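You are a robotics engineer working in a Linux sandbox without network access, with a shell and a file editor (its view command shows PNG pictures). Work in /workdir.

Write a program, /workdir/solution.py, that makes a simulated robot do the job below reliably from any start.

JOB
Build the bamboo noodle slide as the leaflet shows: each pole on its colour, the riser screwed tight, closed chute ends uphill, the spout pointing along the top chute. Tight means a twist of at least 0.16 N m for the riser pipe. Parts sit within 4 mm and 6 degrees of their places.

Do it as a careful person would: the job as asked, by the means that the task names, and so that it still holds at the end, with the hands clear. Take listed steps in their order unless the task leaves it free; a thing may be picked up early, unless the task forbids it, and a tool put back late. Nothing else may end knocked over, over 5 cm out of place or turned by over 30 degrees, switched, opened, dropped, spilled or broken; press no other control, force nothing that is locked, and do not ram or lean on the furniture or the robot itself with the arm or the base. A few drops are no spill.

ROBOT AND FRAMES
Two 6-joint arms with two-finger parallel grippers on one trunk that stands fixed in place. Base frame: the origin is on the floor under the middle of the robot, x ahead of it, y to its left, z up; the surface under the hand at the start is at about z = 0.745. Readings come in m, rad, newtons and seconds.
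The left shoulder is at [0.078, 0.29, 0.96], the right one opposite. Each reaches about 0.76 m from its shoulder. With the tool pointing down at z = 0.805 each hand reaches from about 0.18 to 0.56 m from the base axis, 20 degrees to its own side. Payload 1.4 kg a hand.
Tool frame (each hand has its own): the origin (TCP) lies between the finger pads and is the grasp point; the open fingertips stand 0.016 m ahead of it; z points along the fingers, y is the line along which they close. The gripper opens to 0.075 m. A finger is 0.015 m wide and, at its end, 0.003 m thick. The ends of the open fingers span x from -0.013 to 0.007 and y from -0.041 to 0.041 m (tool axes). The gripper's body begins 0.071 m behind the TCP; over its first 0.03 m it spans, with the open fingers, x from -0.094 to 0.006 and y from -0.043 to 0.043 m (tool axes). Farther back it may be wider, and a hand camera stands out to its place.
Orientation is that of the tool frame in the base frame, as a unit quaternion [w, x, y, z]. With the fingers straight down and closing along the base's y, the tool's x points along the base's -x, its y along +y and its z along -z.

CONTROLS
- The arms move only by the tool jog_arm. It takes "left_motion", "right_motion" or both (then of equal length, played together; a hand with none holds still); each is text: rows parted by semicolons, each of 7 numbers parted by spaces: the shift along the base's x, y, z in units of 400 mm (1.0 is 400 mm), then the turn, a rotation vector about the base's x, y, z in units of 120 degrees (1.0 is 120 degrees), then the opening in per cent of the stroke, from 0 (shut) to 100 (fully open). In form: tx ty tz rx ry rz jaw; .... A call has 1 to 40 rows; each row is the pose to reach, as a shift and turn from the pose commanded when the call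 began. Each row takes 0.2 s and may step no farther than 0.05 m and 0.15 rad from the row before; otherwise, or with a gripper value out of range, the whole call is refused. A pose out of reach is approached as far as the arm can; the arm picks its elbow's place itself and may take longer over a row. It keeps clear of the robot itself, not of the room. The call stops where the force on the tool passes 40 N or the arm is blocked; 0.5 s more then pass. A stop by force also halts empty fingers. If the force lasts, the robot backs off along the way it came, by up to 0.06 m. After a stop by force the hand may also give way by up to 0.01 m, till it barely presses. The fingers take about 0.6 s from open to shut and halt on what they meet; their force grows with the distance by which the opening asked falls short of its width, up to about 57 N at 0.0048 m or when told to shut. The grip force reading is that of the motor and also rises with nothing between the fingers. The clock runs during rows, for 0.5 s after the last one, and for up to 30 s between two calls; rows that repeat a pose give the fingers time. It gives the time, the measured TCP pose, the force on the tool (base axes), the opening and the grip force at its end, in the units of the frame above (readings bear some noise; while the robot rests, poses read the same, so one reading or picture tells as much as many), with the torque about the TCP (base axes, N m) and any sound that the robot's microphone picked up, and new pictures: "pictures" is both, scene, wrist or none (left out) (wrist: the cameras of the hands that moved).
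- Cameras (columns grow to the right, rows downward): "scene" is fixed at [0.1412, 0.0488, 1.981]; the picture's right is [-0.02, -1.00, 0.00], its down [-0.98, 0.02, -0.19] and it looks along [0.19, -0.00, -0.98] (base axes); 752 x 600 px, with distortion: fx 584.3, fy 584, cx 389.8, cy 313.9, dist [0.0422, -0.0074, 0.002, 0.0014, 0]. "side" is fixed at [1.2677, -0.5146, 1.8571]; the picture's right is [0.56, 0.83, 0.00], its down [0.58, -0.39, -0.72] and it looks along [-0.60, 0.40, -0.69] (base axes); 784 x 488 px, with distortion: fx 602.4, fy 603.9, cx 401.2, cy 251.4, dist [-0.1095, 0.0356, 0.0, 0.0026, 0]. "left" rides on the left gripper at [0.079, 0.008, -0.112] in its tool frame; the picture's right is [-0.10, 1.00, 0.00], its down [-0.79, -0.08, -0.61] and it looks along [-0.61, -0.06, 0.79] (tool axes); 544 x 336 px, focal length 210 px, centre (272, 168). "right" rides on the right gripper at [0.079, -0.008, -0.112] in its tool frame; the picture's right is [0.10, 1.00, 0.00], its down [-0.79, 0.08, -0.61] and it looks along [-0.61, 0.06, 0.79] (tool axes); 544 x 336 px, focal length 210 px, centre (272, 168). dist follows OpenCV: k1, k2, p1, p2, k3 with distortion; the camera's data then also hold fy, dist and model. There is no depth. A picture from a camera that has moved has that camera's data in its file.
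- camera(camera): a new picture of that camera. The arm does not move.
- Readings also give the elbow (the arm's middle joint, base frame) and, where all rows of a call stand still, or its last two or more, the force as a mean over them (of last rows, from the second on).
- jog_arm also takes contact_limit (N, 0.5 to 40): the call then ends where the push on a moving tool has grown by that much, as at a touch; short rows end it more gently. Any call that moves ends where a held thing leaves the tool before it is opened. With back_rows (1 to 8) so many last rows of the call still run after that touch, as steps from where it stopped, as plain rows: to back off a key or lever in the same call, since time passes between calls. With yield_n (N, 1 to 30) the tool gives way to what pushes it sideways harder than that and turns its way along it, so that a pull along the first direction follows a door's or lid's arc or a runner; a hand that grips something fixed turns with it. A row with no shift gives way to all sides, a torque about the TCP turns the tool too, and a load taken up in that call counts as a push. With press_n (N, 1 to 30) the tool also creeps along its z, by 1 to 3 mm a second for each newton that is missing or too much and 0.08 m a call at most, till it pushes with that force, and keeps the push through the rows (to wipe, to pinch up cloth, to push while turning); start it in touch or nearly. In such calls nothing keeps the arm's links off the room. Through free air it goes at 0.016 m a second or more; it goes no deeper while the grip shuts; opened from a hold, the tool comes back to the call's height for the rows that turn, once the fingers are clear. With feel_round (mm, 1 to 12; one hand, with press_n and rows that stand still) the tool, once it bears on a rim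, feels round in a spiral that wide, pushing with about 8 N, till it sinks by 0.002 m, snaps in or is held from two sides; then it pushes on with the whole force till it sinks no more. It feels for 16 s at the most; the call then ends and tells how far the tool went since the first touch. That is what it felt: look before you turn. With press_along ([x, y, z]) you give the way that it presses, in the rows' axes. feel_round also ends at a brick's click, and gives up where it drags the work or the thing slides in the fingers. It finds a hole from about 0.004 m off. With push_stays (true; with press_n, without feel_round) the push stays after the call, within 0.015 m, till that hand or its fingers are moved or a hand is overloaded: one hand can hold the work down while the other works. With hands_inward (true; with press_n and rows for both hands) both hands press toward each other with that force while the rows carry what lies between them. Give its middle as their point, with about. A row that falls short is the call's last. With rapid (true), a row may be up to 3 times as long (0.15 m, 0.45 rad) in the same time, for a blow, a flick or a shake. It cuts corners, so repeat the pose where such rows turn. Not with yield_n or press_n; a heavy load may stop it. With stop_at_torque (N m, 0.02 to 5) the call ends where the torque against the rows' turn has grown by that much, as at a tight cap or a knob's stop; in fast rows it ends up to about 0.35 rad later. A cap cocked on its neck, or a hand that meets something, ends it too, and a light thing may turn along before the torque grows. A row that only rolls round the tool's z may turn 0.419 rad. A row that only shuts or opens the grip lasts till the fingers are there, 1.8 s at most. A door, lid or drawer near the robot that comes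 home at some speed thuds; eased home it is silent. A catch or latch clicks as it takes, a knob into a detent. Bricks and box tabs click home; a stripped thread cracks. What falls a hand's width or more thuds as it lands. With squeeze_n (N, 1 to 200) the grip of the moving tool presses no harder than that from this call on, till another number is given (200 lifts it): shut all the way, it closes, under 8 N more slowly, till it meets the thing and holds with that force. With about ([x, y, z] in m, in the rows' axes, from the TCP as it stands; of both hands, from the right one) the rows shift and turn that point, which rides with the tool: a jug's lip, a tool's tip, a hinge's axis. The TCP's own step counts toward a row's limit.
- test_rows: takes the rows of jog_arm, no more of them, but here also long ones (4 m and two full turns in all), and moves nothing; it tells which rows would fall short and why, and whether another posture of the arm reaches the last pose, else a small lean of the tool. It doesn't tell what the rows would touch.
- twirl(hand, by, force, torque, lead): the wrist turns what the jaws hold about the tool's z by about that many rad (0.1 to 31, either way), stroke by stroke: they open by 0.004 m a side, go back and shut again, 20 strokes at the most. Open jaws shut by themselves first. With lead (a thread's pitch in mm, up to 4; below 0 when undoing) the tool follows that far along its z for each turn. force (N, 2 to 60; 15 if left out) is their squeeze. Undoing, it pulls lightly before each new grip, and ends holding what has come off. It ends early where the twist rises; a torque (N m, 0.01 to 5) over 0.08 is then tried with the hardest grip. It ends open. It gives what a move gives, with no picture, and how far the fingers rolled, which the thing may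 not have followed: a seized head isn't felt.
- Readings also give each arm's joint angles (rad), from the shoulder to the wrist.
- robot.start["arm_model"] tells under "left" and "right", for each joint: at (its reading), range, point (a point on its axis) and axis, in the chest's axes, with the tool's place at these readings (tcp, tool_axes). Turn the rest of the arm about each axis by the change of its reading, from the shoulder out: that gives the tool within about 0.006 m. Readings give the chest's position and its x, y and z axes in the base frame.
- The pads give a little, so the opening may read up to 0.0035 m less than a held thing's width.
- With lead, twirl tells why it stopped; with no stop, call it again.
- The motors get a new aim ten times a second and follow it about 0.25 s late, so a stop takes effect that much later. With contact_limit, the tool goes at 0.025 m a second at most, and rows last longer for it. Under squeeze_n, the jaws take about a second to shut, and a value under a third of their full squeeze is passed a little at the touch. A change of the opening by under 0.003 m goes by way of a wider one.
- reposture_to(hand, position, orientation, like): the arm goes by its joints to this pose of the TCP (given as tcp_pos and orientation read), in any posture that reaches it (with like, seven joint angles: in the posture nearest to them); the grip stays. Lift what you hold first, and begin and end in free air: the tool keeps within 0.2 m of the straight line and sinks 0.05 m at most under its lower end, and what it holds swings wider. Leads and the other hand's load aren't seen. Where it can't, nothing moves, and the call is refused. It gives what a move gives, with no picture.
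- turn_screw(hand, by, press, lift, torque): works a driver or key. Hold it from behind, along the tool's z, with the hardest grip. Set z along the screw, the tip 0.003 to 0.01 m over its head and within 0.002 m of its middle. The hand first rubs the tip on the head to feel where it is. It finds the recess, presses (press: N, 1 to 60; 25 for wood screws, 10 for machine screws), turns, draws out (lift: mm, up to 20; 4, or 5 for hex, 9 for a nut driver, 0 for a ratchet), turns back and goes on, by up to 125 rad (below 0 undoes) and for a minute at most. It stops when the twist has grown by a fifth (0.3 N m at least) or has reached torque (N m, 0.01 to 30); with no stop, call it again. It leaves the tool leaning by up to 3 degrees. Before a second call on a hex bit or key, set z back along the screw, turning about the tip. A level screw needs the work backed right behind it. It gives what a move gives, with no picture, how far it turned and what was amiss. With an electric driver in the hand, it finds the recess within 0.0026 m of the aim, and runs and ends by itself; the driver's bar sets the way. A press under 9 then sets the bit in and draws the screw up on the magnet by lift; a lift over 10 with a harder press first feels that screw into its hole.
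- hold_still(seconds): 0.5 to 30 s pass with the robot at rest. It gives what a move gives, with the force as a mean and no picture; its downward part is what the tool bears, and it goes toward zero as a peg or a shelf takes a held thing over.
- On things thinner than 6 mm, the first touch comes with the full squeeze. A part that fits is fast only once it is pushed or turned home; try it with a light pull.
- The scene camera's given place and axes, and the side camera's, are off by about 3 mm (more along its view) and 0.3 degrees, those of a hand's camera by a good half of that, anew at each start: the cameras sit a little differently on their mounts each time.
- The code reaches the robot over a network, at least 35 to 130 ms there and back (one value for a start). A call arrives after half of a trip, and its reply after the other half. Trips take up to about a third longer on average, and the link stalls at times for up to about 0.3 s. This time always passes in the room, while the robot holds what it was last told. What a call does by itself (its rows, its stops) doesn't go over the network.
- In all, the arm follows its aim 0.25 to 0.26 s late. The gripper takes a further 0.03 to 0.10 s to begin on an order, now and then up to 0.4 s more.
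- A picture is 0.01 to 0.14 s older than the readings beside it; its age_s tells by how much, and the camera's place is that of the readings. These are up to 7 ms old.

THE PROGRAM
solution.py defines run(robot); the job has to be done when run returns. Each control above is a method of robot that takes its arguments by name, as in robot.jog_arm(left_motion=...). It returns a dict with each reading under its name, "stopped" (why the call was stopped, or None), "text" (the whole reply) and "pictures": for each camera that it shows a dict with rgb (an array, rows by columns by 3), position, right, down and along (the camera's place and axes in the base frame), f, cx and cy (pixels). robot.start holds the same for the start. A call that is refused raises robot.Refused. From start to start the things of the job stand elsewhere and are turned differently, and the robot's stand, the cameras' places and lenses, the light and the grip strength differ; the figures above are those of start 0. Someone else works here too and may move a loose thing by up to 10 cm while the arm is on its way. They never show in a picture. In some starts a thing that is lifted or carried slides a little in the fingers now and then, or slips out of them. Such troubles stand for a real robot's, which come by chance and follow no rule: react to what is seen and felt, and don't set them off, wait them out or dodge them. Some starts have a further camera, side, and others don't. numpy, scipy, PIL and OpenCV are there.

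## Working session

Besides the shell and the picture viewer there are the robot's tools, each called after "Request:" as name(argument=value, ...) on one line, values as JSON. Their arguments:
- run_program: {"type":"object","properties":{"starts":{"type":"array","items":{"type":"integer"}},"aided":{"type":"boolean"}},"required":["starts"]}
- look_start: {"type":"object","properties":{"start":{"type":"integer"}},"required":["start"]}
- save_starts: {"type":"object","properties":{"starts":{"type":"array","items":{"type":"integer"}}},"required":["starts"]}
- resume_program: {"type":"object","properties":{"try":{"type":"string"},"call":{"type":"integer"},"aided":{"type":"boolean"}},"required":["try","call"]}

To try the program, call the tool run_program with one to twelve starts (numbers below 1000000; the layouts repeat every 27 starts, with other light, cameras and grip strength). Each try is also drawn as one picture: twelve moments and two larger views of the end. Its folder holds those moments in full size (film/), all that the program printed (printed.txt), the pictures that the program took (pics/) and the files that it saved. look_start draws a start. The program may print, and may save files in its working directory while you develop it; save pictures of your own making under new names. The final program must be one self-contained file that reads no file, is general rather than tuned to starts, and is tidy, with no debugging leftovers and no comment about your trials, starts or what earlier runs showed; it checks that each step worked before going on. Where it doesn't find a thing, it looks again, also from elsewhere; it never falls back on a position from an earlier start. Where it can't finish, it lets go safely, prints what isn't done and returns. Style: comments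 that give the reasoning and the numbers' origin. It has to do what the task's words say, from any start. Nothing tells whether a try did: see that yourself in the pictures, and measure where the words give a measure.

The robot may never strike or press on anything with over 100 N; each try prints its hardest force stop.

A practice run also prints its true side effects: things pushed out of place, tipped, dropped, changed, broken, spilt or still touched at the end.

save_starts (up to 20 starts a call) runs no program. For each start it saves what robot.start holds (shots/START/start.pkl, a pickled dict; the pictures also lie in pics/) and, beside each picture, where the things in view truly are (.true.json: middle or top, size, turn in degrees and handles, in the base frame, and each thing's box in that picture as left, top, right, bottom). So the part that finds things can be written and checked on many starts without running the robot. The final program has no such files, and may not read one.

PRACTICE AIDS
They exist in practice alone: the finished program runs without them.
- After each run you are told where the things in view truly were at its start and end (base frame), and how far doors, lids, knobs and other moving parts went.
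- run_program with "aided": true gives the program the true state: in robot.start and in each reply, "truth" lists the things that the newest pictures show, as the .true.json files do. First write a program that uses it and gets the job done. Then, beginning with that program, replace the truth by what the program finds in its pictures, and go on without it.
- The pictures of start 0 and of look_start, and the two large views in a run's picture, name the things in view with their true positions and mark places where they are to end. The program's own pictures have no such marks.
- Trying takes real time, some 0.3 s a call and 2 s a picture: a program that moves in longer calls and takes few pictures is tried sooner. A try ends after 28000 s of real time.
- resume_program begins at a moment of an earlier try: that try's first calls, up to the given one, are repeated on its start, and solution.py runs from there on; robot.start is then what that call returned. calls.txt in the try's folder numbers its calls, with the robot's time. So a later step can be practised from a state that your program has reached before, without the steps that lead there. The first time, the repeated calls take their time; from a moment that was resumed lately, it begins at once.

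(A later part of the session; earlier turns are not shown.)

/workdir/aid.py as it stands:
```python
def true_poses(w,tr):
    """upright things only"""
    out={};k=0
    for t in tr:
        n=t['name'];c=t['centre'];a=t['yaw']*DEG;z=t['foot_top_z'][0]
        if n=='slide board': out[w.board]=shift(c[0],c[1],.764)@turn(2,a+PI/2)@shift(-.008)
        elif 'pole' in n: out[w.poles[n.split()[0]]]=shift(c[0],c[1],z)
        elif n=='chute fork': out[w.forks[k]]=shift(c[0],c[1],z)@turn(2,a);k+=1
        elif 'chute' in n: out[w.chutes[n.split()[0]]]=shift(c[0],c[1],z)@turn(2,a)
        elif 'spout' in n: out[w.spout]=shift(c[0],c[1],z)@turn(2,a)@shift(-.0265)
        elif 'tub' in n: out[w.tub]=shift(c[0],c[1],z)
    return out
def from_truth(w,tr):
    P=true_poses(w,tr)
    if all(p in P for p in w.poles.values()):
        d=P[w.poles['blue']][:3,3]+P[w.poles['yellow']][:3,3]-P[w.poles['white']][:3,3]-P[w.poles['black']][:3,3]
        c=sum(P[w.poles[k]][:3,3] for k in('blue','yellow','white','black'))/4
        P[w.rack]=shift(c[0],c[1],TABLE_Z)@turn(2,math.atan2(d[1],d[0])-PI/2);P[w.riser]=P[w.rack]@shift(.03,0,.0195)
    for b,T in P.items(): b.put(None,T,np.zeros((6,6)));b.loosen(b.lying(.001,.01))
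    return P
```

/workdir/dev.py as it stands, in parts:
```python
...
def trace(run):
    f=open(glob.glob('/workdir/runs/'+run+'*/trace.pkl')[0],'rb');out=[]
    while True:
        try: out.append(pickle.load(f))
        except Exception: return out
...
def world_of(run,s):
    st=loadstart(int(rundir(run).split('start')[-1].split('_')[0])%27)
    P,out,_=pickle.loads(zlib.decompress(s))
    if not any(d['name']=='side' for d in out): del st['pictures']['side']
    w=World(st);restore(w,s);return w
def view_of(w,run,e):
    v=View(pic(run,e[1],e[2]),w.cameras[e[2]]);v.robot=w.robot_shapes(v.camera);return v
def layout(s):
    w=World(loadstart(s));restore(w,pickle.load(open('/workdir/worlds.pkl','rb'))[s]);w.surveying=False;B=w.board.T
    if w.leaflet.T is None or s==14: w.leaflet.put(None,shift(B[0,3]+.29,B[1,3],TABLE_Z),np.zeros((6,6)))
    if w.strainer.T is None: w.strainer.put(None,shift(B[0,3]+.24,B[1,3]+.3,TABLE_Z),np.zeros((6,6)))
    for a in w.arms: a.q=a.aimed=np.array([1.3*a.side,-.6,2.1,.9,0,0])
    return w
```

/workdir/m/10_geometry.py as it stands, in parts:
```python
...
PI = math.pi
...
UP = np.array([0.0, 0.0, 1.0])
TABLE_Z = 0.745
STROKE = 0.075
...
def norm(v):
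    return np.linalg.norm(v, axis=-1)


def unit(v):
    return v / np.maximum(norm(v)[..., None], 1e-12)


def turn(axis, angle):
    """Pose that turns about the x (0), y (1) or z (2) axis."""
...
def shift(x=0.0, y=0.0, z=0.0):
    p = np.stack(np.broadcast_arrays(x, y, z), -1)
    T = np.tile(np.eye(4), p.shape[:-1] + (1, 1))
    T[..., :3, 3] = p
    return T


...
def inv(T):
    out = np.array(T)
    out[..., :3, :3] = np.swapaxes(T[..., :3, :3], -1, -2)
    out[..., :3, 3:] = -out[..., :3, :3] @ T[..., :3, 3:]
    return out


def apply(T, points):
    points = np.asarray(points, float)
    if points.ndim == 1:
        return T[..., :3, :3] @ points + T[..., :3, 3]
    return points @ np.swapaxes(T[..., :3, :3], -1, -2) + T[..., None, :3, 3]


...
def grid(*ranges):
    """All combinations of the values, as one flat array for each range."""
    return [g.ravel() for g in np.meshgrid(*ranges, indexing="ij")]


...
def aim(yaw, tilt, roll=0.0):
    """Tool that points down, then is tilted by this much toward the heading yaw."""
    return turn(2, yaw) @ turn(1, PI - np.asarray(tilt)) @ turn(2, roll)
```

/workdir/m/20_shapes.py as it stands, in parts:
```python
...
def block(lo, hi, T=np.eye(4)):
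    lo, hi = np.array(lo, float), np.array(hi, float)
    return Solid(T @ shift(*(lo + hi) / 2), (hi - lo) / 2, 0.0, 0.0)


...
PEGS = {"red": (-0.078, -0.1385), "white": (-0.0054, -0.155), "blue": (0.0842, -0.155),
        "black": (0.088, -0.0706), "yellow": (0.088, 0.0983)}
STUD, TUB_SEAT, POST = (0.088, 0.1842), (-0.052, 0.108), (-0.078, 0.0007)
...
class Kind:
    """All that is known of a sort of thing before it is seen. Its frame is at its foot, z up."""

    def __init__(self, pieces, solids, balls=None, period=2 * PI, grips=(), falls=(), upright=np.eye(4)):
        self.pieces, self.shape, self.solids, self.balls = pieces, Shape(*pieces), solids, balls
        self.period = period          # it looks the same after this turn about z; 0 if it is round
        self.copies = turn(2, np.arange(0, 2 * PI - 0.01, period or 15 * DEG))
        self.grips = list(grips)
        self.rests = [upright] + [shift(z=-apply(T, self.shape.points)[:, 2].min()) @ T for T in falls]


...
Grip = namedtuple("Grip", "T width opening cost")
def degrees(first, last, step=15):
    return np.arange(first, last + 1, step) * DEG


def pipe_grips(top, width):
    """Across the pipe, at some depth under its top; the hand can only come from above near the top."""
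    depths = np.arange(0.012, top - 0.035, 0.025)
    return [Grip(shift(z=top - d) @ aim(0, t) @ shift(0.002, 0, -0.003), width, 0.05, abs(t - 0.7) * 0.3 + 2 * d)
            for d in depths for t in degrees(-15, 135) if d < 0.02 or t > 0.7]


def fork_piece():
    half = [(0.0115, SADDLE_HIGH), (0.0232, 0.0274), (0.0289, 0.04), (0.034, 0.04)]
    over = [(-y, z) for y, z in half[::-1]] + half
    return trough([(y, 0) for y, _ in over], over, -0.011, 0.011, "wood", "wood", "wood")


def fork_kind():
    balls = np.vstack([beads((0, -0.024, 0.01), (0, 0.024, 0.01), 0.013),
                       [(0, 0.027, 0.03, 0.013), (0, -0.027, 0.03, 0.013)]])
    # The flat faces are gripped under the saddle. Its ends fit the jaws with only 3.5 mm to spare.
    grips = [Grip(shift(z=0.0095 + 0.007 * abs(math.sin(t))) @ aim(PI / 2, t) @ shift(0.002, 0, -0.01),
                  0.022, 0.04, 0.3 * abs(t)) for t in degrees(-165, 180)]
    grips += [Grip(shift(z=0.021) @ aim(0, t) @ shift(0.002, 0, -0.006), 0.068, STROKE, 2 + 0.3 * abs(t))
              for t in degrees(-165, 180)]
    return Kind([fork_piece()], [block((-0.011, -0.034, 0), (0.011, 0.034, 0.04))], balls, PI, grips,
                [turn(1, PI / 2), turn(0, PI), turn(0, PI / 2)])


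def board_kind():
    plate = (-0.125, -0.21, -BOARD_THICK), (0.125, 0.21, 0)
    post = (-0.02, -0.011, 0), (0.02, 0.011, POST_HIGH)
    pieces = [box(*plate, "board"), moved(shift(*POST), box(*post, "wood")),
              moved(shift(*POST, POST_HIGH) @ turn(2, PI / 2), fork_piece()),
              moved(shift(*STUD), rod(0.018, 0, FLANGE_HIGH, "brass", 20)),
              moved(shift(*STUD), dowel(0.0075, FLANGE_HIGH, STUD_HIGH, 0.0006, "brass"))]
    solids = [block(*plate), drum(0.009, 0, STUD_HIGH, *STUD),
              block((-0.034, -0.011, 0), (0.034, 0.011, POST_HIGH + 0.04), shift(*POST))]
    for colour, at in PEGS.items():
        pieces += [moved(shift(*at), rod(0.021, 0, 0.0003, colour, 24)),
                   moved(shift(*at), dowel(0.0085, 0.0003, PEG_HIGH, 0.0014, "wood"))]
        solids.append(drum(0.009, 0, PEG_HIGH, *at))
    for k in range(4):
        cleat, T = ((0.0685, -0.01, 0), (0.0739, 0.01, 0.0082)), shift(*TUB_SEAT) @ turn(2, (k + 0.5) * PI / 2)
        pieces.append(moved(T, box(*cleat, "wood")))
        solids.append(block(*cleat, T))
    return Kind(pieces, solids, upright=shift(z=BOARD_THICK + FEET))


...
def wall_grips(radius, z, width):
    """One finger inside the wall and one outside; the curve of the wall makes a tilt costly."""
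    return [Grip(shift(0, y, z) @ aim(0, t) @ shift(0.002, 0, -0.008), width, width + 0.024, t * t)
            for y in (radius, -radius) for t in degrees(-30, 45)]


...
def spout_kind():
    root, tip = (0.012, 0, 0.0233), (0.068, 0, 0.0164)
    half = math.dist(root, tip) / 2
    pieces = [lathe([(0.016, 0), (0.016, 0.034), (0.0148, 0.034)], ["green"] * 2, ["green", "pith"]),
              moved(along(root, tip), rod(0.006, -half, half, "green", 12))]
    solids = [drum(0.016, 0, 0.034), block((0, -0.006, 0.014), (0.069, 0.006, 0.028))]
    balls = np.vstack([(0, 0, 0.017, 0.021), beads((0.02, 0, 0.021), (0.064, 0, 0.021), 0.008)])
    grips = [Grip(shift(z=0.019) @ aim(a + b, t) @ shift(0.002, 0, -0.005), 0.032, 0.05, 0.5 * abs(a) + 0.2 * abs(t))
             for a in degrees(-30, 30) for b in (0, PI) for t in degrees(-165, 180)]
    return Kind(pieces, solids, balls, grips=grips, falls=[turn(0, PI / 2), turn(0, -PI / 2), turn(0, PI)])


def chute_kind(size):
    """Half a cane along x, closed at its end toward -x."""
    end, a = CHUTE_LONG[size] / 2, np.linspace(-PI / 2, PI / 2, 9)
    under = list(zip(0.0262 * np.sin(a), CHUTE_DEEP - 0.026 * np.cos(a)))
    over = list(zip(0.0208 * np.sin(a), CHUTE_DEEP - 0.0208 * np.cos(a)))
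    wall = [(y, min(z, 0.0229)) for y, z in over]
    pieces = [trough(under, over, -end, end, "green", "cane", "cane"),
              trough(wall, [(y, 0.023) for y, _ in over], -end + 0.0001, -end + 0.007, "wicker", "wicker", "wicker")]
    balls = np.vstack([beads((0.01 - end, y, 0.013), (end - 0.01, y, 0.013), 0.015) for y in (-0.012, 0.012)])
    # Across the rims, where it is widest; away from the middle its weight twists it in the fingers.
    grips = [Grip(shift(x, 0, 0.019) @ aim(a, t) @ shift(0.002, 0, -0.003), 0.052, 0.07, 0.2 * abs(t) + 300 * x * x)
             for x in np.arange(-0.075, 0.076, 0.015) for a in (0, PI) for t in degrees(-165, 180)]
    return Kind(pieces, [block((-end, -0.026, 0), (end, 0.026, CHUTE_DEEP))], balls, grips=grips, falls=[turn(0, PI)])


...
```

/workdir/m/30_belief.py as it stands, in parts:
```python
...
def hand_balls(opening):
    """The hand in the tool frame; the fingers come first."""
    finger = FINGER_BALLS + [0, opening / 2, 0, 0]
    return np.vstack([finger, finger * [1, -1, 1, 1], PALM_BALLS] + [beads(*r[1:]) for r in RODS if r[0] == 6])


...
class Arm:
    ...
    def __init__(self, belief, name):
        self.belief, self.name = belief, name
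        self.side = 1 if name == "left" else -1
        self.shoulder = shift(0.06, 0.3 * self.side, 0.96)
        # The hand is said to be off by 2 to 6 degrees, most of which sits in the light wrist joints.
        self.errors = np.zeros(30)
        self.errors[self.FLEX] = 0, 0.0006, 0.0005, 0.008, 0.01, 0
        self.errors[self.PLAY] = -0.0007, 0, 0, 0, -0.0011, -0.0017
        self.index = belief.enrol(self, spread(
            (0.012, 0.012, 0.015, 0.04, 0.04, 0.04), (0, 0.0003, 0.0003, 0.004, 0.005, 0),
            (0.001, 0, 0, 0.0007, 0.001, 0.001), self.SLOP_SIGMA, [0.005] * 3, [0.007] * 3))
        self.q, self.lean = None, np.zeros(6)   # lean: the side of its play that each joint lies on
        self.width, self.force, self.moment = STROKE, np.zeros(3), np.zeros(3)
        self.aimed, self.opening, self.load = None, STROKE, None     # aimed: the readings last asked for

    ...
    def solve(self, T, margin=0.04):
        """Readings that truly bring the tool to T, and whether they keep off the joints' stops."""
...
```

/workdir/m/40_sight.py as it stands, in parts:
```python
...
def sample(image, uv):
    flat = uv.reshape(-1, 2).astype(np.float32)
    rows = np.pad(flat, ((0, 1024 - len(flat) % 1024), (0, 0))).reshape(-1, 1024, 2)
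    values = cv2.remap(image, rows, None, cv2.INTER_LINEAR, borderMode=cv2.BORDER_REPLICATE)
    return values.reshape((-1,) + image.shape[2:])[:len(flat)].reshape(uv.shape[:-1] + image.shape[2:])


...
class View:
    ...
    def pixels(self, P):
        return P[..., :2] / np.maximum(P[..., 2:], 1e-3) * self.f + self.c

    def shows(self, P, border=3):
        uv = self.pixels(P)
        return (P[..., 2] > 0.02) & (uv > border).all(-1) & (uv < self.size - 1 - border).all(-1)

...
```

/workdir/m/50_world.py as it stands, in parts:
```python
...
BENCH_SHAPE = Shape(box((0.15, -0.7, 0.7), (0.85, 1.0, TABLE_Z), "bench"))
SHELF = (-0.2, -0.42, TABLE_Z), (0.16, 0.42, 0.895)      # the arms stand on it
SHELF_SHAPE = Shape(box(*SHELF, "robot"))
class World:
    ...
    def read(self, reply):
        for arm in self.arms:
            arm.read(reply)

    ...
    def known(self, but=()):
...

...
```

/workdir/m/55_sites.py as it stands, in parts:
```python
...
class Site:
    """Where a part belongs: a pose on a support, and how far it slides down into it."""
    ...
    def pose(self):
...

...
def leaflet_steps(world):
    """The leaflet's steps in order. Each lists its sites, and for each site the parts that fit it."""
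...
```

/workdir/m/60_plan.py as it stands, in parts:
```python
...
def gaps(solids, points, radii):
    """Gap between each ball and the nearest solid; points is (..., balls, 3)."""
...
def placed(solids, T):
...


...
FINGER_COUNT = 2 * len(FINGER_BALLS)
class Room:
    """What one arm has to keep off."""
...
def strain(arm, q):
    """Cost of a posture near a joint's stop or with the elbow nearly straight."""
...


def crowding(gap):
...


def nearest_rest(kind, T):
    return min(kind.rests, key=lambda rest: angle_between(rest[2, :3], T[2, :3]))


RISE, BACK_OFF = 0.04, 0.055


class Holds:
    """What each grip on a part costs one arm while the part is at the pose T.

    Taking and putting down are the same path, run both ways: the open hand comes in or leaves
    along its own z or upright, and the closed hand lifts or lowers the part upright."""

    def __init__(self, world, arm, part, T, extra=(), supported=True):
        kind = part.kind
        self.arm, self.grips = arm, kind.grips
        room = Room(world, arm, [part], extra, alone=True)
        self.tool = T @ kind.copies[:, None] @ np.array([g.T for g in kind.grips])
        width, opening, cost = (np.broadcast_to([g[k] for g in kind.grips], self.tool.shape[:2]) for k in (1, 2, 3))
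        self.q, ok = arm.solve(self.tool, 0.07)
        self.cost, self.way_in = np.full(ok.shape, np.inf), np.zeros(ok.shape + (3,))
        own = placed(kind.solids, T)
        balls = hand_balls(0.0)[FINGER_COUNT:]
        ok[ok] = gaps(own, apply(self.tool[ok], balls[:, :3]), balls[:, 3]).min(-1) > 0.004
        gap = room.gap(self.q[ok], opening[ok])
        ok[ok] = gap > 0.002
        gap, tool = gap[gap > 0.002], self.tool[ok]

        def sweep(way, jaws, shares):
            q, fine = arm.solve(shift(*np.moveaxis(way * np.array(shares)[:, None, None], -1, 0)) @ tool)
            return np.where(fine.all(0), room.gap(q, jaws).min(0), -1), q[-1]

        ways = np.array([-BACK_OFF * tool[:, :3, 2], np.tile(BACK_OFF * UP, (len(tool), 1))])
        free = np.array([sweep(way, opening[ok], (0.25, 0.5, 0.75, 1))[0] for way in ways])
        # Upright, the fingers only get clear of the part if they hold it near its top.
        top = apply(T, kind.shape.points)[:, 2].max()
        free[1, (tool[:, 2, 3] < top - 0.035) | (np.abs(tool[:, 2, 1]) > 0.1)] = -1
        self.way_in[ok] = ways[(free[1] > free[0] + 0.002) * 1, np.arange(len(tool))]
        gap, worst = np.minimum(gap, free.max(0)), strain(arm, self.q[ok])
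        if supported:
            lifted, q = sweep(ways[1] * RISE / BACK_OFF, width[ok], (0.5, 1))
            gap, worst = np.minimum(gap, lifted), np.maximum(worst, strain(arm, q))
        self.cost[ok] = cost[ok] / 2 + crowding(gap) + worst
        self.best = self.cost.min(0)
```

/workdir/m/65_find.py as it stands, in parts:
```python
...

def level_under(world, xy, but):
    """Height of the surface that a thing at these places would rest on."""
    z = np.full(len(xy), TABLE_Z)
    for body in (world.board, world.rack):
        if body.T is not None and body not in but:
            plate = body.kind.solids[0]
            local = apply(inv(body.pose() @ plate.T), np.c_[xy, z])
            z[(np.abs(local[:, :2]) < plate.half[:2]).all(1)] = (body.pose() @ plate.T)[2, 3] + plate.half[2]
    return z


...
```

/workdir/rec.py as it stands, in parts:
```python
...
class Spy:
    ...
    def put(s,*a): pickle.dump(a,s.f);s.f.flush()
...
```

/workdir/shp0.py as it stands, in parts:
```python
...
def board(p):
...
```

View /workdir/v/m.png

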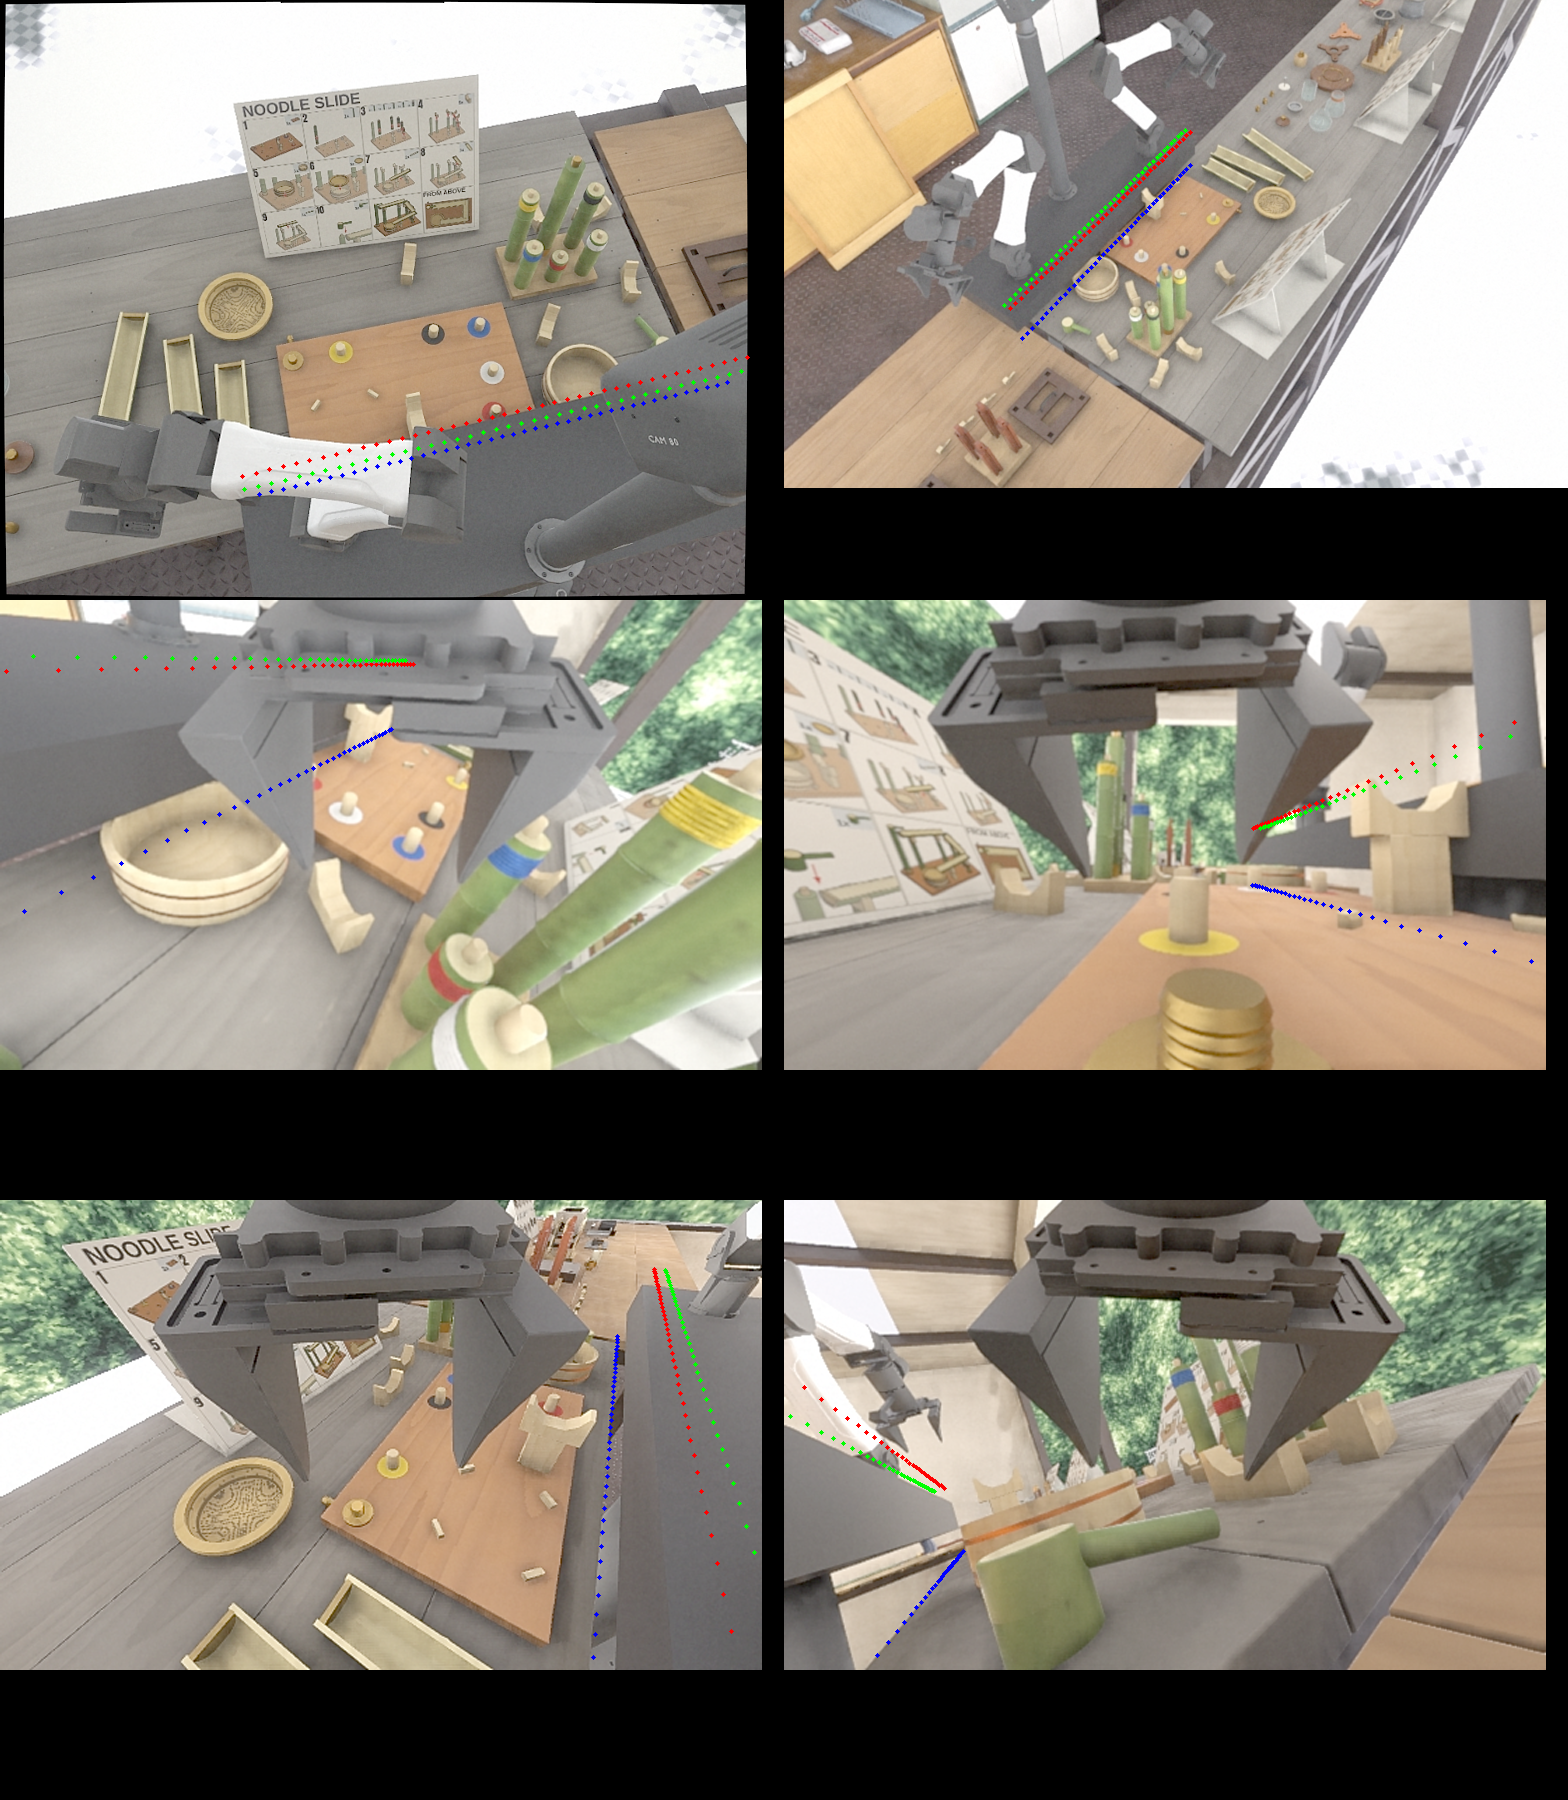

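```bash
cd /workdir; python3 - <<'E'
exec(open('dev.py').read())
for run in('011_start10','011_start0'):
    X,Z=np.arange(.12,.19,.002),np.arange(.76,.92,.002);S=np.zeros((len(X),len(Z)))
    for e in [e for e in trace(run) if e[0]=='look' and e[2] in('left','right','side')][:70]:
        w=world_of(run,e[4]);v=view_of(w,run,e);g=cv2.GaussianBlur(np.log(v.rgb.mean(2)+5),(0,0),1.2);gx,gy=cv2.Sobel(g,5,1,0),cv2.Sobel(g,5,0,1)
        x,z,y=np.meshgrid(X,Z,np.linspace(-.4,.4,40),indexing='ij');P=apply(inv(v.T),np.stack([x,y,z],-1).reshape(-1,3));uv=v.pixels(P);n=unit(v.pixels(P+1e-3*inv(v.T)[:3,1])-uv)
        s=np.abs(sample(gx,uv)*n[:,1]-sample(gy,uv)*n[:,0]).clip(0,.15)*v.shows(P);S+=s.reshape(x.shape).sum(-1)
    S-=cv2.blur(S,(9,9));m=(S==cv2.dilate(S,np.ones((7,7))));i,j=np.nonzero(m)
    print([(round(X[i[k]],3),round(Z[j[k]],3),round(S[i[k],j[k]],1)) for k in np.argsort(-S[i,j])[:5]])
E
```

```text
[(0.168, 0.858, 8.4), (0.166, 0.796, 7.4), (0.18, 0.802, 5.7), (0.188, 0.846, 4.5), (0.188, 0.896, 3.7)]
[(0.164, 0.796, 14.2), (0.164, 0.858, 9.4), (0.188, 0.822, 6.9), (0.168, 0.76, 5.7), (0.188, 0.772, 5.5)]
```

```bash
cd /workdir; python3 - <<'E'
exec(open('dev.py').read())
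for s in range(27):
    w=layout(s);B=w.board.T
    def near(b):
        P=apply(b.pose(),b.kind.shape.points);P=P[np.abs(P[:,1])<.46];return P[:,0].min() if len(P) else 9
    print(s,'seat %.3f'%(apply(B,(*TUB_SEAT,0))[0]-.0674),'post %.3f'%(apply(B,(*POST,0))[0]-.034),'redfork %.3f'%(apply(B,(*PEGS['red'],0))[0]-.034),['%s %.3f'%(b.name,near(b)) for b in w.things[1:] if near(b)<.175]) if B[0,3]<.32 else 0
for run in('011_start10','011_start0'):
  for sgn in(1,-1):
    X,Y=np.arange(.12,.19,.002),np.arange(.3,.6,.002)*sgn;S=np.zeros(len(Y));S2=np.zeros(141)
    for e in [e for e in trace(run) if e[0]=='look' and (e[2] in('side','scene'))][:4]:
        w=world_of(run,e[4]);v=view_of(w,run,e);g=cv2.GaussianBlur(np.log(v.rgb.mean(2)+5),(0,0),1.);gx,gy=cv2.Sobel(g,5,1,0),cv2.Sobel(g,5,0,1)
        y,x=np.meshgrid(Y,np.linspace(-.1,.16,40),indexing='ij');P=apply(inv(v.T),np.stack([x,y,x*0+.858],-1).reshape(-1,3));uv=v.pixels(P);n=unit(v.pixels(P+1e-3*inv(v.T)[:3,0])-uv)
        S+=(np.abs(sample(gx,uv)*n[:,1]-sample(gy,uv)*n[:,0]).clip(0,.3)*v.shows(P)).reshape(x.shape).sum(-1)
        x,y=np.meshgrid(np.arange(141)*.0005+.13,np.linspace(-.4,.4,80),indexing='ij');P=apply(inv(v.T),np.stack([x,y,x*0+.858],-1).reshape(-1,3));uv=v.pixels(P);n=unit(v.pixels(P+1e-3*inv(v.T)[:3,1])-uv)
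        if e[2]=='scene': S2+=(np.abs(sample(gx,uv)*n[:,1]-sample(gy,uv)*n[:,0]).clip(0,2)*v.shows(P)).reshape(x.shape).sum(-1)
    print(Y[np.argsort(-S)[:3]],S2.argmax()*.0005+.13,w.cameras['scene'].T[:3,3])
E
```

```text
1 seat 0.157 post 0.163 redfork 0.161 ['tub 0.138', 'spout 0.166', 'short chute 0.153']
2 seat 0.167 post 0.178 redfork 0.183 ['tub 0.144', 'short chute 0.173', 'medium chute 0.156']
5 seat 0.159 post 0.168 redfork 0.170 ['tub 0.141', 'spout 0.167']
6 seat 0.182 post 0.184 redfork 0.177 ['tub 0.153', 'spout 0.175', 'short chute 0.172']
9 seat 0.165 post 0.167 redfork 0.160 ['tub 0.142']
10 seat 0.158 post 0.164 redfork 0.162 ['tub 0.142']
13 seat 0.172 post 0.176 redfork 0.171 ['tub 0.148', 'short chute 0.149']
14 seat 0.185 post 0.192 redfork 0.192 ['tub 0.147', 'spout 0.173']
16 seat 0.192 post 0.198 redfork 0.196 ['tub 0.142', 'spout 0.174']
18 seat 0.177 post 0.184 redfork 0.184 ['tub 0.139']
24 seat 0.170 post 0.172 redfork 0.165 ['tub 0.142', 'medium chute 0.139', 'long chute 0.145']
[0.436 0.474 0.438] 0.1675 [-0.0901  0.2644  1.9   ]
[-0.454 -0.45  -0.452] 0.1675 [-0.0901  0.2644  1.9   ]
[0.432 0.434 0.43 ] 0.2 [0.1417 0.0518 1.9839]
[-0.434 -0.432 -0.436] 0.2 [0.1417 0.0518 1.9839]
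```

```bash
cd /workdir; python3 - <<'E'
def edit(f,*pairs):
    s=open(f).read()
    for a,b in pairs:
        assert s.count(a)==1,(f,a,s.count(a))
        s=s.replace(a,b)
    open(f,'w').write(s)
open('ed.py','w').write('''def edit(f,*pairs):
    f='/workdir/m/'+[x for x in __import__('os').listdir('/workdir/m') if x.startswith(str(f))][0] if isinstance(f,int) else f
    s=open(f).read()
    for a,b in pairs:
        if isinstance(a,tuple):
            assert s.count(a[0])==1,(f,a,s.count(a[0]));i=s.index(a[0]);j=s.index(a[1],i) if a[1] else len(s);s=s[:i]+b+s[j:];continue
        assert s.count(a)==1,(f,a,s.count(a))
        s=s.replace(a,b)
    open(f,'w').write(s)
''')
exec(open('ed.py').read())
edit(50,('SHELF = (-0.2, -0.42, TABLE_Z), (0.16, 0.42, 0.895)      # the arms stand on it','SHELF = (-0.2, -0.44, 0.796), (0.166, 0.44, 0.858)      # the arms stand on it; it overhangs the bench'))
edit(20,(('    # The flat faces are gripped under the saddle.','    return Kind([fork_piece()]'),'''    # Best are the flat faces under the saddle. A fork that is hard to reach is pinched by its near
    # horn, or across its ends, which fit the jaws with only 3.5 mm to spare on each side.
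    tilts = sorted({*degrees(-165, 180), *degrees(-52.5, 52.5)})
    grips = [pinch((0, 0, 0.0095 + 0.007 * abs(math.sin(t))), PI / 2, t, 0.006, 0.022, 0.04, 0.3 * abs(t)) for t in tilts]
    grips += [pinch((0, -0.026 * np.sign(t), 0.024), PI / 2, t, 0.005, 0.022, 0.04, 1 + 0.3 * abs(t)) for t in tilts if t]
    grips += [pinch((0, 0, z), 0, t, 0.005, 0.068, STROKE, 1 + 30 * z + 0.3 * abs(t)) for t in tilts for z in (0.018, 0.031)]
'''),
('''def pipe_grips(top, width):''','''def pinch(point, yaw, tilt, beyond, width, opening, cost):
    """The grip whose fingertips, 16 mm ahead of the TCP, reach this far beyond the point."""
    return Grip(shift(*point) @ aim(yaw, tilt) @ shift(0.002, 0, beyond - 0.016), width, opening, cost)


def pipe_grips(top, width):'''),
('Grip(shift(z=top - d) @ aim(0, t) @ shift(0.002, 0, -0.003), width,','pinch((0, 0, top - d), 0, t, 0.013, width,'),
('Grip(shift(0, y, z) @ aim(0, t) @ shift(0.002, 0, -0.008), width,','pinch((0, y, z), 0, t, 0.008, width,'),
('Grip(shift(z=0.019) @ aim(a + b, t) @ shift(0.002, 0, -0.005), 0.032,','pinch((0, 0, 0.019), a + b, t, 0.011, 0.032,'),
('Grip(shift(x, 0, 0.019) @ aim(a, t) @ shift(0.002, 0, -0.003), 0.052, 0.07,','pinch((x, 0, 0.019), a, t, 0.011, 0.052, 0.068,'),
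('''    for k in range(4):
        cleat''','''    solids.append(block((0.125, 0.176, -0.017), (0.141, 0.192, 0)))      # the hose fitting
    for k in range(4):
        cleat'''),
('''[turn(1, PI / 2), turn(0, PI), turn(0, PI / 2)])''','''[turn(1, PI / 2), turn(0, PI), turn(0, PI / 2)], skews=degrees(-30, 30))'''),
('grips=(), falls=(), upright=np.eye(4)):','grips=(), falls=(), upright=np.eye(4), skews=(0,)):'),
('''        self.grips = list(grips)
''','''        self.grips = list(grips)
        self.skews = np.array(skews)  # turns about z that the closing jaws take out of it
'''))
edit(60,(('def nearest_rest',None),'''RISE, BACK_OFF = 0.04, 0.055

# A grip put to use at a site: the tool's pose is the site's, times copy, times the grip's own.
# The open hand comes from the offset way_in; slide is the part's way out from under the shelf.
# "before" is the same grip at the site that the part comes from.
Hold = namedtuple("Hold", "cost arm grip copy way_in slide before", defaults=[None] * 4)


def way_from_under(solids, kind, T):
    """The level move that gets a part out from under the shelf and keeps best off other things."""
    points = apply(T, kind.shape.points)
    under = points[(np.abs(points[:, 1]) < SHELF[1][1] + 0.01) & (points[:, 2] < SHELF[0][2] + 0.003)]
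    need = SHELF[1][0] + 0.01 - under[:, 0].min(initial=1)
    if need <= 0:
        return np.zeros(3)
    ways = need * np.c_[np.ones(9), np.linspace(-1.2, 1.2, 9), np.zeros(9)]
    balls = apply(T, kind.balls[:, :3]) + ways[:, None, None] * np.array([0.5, 1])[:, None, None]
    free = gaps(solids, balls, kind.balls[:, 3]).min((1, 2))
    return ways[np.argmax(np.minimum(free, 0.012) - 0.1 * norm(ways))]


def holds(world, part, site, offers, taking=False):
    """Those of the offered holds that work at the site, with its cost added, the cheapest first.

    Taking and putting down are the same path, run both ways: the open hand comes in or leaves
    along its own z or upright, and the closed hand lifts or lowers the part upright."""
    kind, T, found = part.kind, site.pose(), []
    copy_, skew = grid(np.arange(len(kind.copies)), kind.skews if taking and T[2, 2] > 0.9 else [0.0])
    copies, own = kind.copies[copy_] @ turn(2, skew), placed(kind.solids, T)
    top = apply(T, kind.shape.points)[:, 2].max()
    body = hand_balls(0.0)[FINGER_COUNT:]
    for arm in world.arms:
        mine = [hold for hold in offers if hold.arm is arm]
        if not mine:
            continue
        tools = T @ copies[:, None] @ np.array([hold.grip.T for hold in mine])
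        q, ok = arm.solve(tools, 0.06)
        ok[ok] = gaps(own, apply(tools[ok], body[:, :3]), body[:, 3]).min(-1) > 0.004
        if not ok.any():
            continue
        (c, g), q = np.nonzero(ok), q[ok]
        # The strainer is gripped just over the tub's rim, so the tub must not count against it.
        room = Room(world, arm, [part] + [world.tub] * (site.support is world.tub), alone=True)
        opening = np.minimum(np.array([hold.grip.opening for hold in mine])[g] + 0.06 * np.abs(skew[c]), STROKE)
        gap = room.gap(q, opening)
        c, g, q, opening, gap = (a[gap > 0.002] for a in (c, g, q, opening, gap))
        if not len(c):
            continue
        tool = tools[c, g]

        def sweep(steps):
            postures, fine = arm.solve(shift(*np.moveaxis(np.array(steps), -1, 0)) @ tool, 0.03)
            return np.where(fine.all(0), room.gap(postures, opening).min(0), -1), postures[-1]

        ways = np.array([-BACK_OFF * tool[:, :3, 2], np.tile(BACK_OFF * UP, (len(tool), 1))])
        free = np.array([sweep([way * share for share in (0.3, 0.65, 1)])[0] for way in ways])
        # Upright, the fingers only get clear of the part if they hold it near its top.
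        free[1, (tool[:, 2, 3] < top - 0.035) | (np.abs(tool[:, 2, 1]) > 0.1) | (skew[c] != 0)] = -1
        way_in = ways[(free[1] > free[0] + 0.002) * 1, np.arange(len(tool))]
        slide = way_from_under(room.solids[1:], kind, T) if taking else np.zeros(3)
        lifted, high = sweep([[slide + share * RISE * UP] for share in (0.0 if slide.any() else 0.5, 1)])
        cost = (np.array([hold.cost for hold in mine])[g] + crowding(np.min([gap, free.max(0), lifted], 0))
                + np.maximum(strain(arm, q), strain(arm, high)) + 2.5 * np.abs(skew[c]))
        order = np.argsort(cost)[:np.isfinite(cost).sum()]
        for k in order[np.unique(g[order], return_index=True)[1]]:
            grip = mine[g[k]].grip._replace(opening=opening[k])
            found.append(Hold(cost[k], arm, grip, copies[c[k]], way_in[k], slide, mine[g[k]]))
    return sorted(found, key=lambda hold: hold.cost)


def level_under(world, xy, but=()):
    """Height of the surface that a thing at these places would rest on."""
    z = np.full(len(xy), TABLE_Z)
    for body in (world.board, world.rack):
        if body.T is not None and body not in but:
            plate = body.kind.solids[0]
            local = apply(inv(body.pose() @ plate.T), np.c_[xy, z])
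            z[(np.abs(local[:, :2]) < plate.half[:2]).all(1)] = (body.pose() @ plate.T)[2, 3] + plate.half[2]
    return z


def stations(world, part, rests, rng):
    """Free places on the bench or the board at which a part can be set down to be gripped anew."""
    kind, (x, y) = part.kind, world.board.T[:2, 3]
    plates = (world.board, world.rack)
    solids = [s for b in world.known([part]) for s in placed(b.kind.solids[b in plates:], b.pose())]
    # The bench is sure to reach this far around the board.
    lo, hi = np.array([max(x - 0.125, SHELF[1][0] + 0.01), y - 0.46]), np.array([x + 0.3, y + 0.5])
    for _ in range(4000):
        T = shift(*rng.uniform(lo, hi)) @ turn(2, rng.uniform(-PI, PI)) @ rests[rng.integers(len(rests))]
        balls, r = apply(T, kind.balls[:, :3]), kind.balls[:, 3:]
        rim = np.vstack([balls[:, :2] + (r + 0.006) * way for way in ((1, 0), (-1, 0), (0, 1), (0, -1))])
        level = level_under(world, rim)
        if np.ptp(level) == 0 and (rim > lo).all() and (rim < hi).all():
            column = balls + UP * (level[0] + np.array([0, 0.03, 0.06]))[:, None, None]
            if gaps(solids, column, r[:, 0]).min() > 0.015:
                yield Site(None, shift(z=level[0]) @ T, 0.0)


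# One transfer of a part: the hold is the one at the site, and its "before" the one to take it with.
Move = namedtuple("Move", "cost part site hold")
REGRIP = 1.2                                   # what setting a part down and taking it again costs


def next_move(world, part, goal, rng, whim=0.0, direct=False):
    """The first transfer on the cheapest way to the goal, or None. Whim varies a second try."""
    offers = [Hold(grip.cost + whim * rng.random(), arm, grip) for arm in world.arms for grip in part.kind.grips]
    if part.parent in world.arms:
        taken = [Hold(0.0, part.parent, part.parent.grip._replace(T=inv(part.T)))]
    else:
        taken = holds(world, part, Site(None, part.pose(), 0.0), offers, taking=True)
    moves = [Move(hold.cost, part, goal, hold) for hold in holds(world, part, goal, taken)[:1]]
    if direct or not taken or (moves and moves[0].cost < taken[0].cost + REGRIP):
        return moves[0] if moves else None
    final = holds(world, part, goal, offers)
    # A part that has fallen over may have to be turned up in two steps.
    steady = [rest for rest in part.kind.rests if part.kind.shape.middle[2] < 0.1 or rest[2, 2] < 0.5]
    for rests, then, extra in ((steady[:1], final, 0), (steady, final, 0), (steady, offers, 5)):
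        for k, site in zip(range(300), stations(world, part, rests, rng)):
            up = holds(world, part, site, then)[:1]
            for down in holds(world, part, site, taken)[:1] if up else ():
                lean = extra * (2 - site.local[2, 2])
                moves.append(Move(down.cost + REGRIP + up[0].cost + lean, part, site, down))
            if moves and min(move.cost for move in moves) < taken[0].cost + REGRIP + 0.8 + k / 40:
                break
        if moves:
            return min(moves, key=lambda move: move.cost)
    return None
'''))
edit(65,(('def level_under','Find = '),''))
edit(30,('self.aimed, self.opening, self.load = None, STROKE, None     # aimed: the readings last asked for','self.aimed, self.opening = None, STROKE     # the readings and the opening last asked for\n        self.load, self.grip = None, None'))
E
cat > feas.py <<'E'
exec(open('dev.py').read())
Z=np.zeros((6,6))
for s in map(int,sys.argv[1:]):
    w=layout(s);o=[];t=time.time();rng=np.random.default_rng(0);used=[]
    for step in leaflet_steps(w):
        for site,ps in step[::-1]:
            ps=[p for p in ps if p not in used];m=None
            if len(ps)>1:
                ms=[m for p in ps for m in [next_move(w,p,site,rng,direct=True)] if m and m.cost<2]
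                ps=[min(ms,key=lambda m:m.cost).part] if ms else ps
            tag=''
            for p in ps:
                for k in range(3):
                    m=next_move(w,p,site,rng)
                    if not m: break
                    tag+=m.hold.arm.name[0]+('%.1f'%m.cost)+' ';p.put(m.site.support,m.site.pose(),Z)
                    if m.site is site: break
                if m: break
            if not m: tag+='FAIL';p.put(site.support,site.pose(),Z)
            if not m or k or m.cost>2: o.append(p.name.split()[0]+':'+tag.strip()+';')
            used.append(p)
    print(s,'%ds'%(time.time()-t),*o,flush=True)
E
export OMP_NUM_THREADS=1 OPENBLAS_NUM_THREADS=1; (python3 feas.py $(seq 0 2 26) > /tmp/a.txt 2>&1 & python3 feas.py $(seq 1 2 26) > /tmp/b.txt 2>&1; wait); sort -n /tmp/a.txt /tmp/b.txt
```

```text
              ~~~~^^^^^^^^^^^^^^^^^^^^^^^^^^^^^^^^^^^^^^^^^^^^
              ~~~~^^^^^^^^^^^^^^^^^^^^^^^^^^^^^^^^^^^^^^^^^^^^
    m=next_move(w,p,site,rng)
    m=next_move(w,p,site,rng)
    offers = [Hold(grip.cost + whim * rng.random(), arm, grip) for arm in world.arms for grip in part.kind.grips]
    offers = [Hold(grip.cost + whim * rng.random(), arm, grip) for arm in world.arms for grip in part.kind.grips]
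  File "/workdir/feas.py", line 14, in <module>
  File "/workdir/feas.py", line 14, in <module>
  File "/workdir/m/60_plan.py", line 270, in next_move
  File "/workdir/m/60_plan.py", line 270, in next_move
Traceback (most recent call last):
Traceback (most recent call last):
TypeError: Hold.__new__() missing 1 required positional argument: 'way_in'
TypeError: Hold.__new__() missing 1 required positional argument: 'way_in'
```

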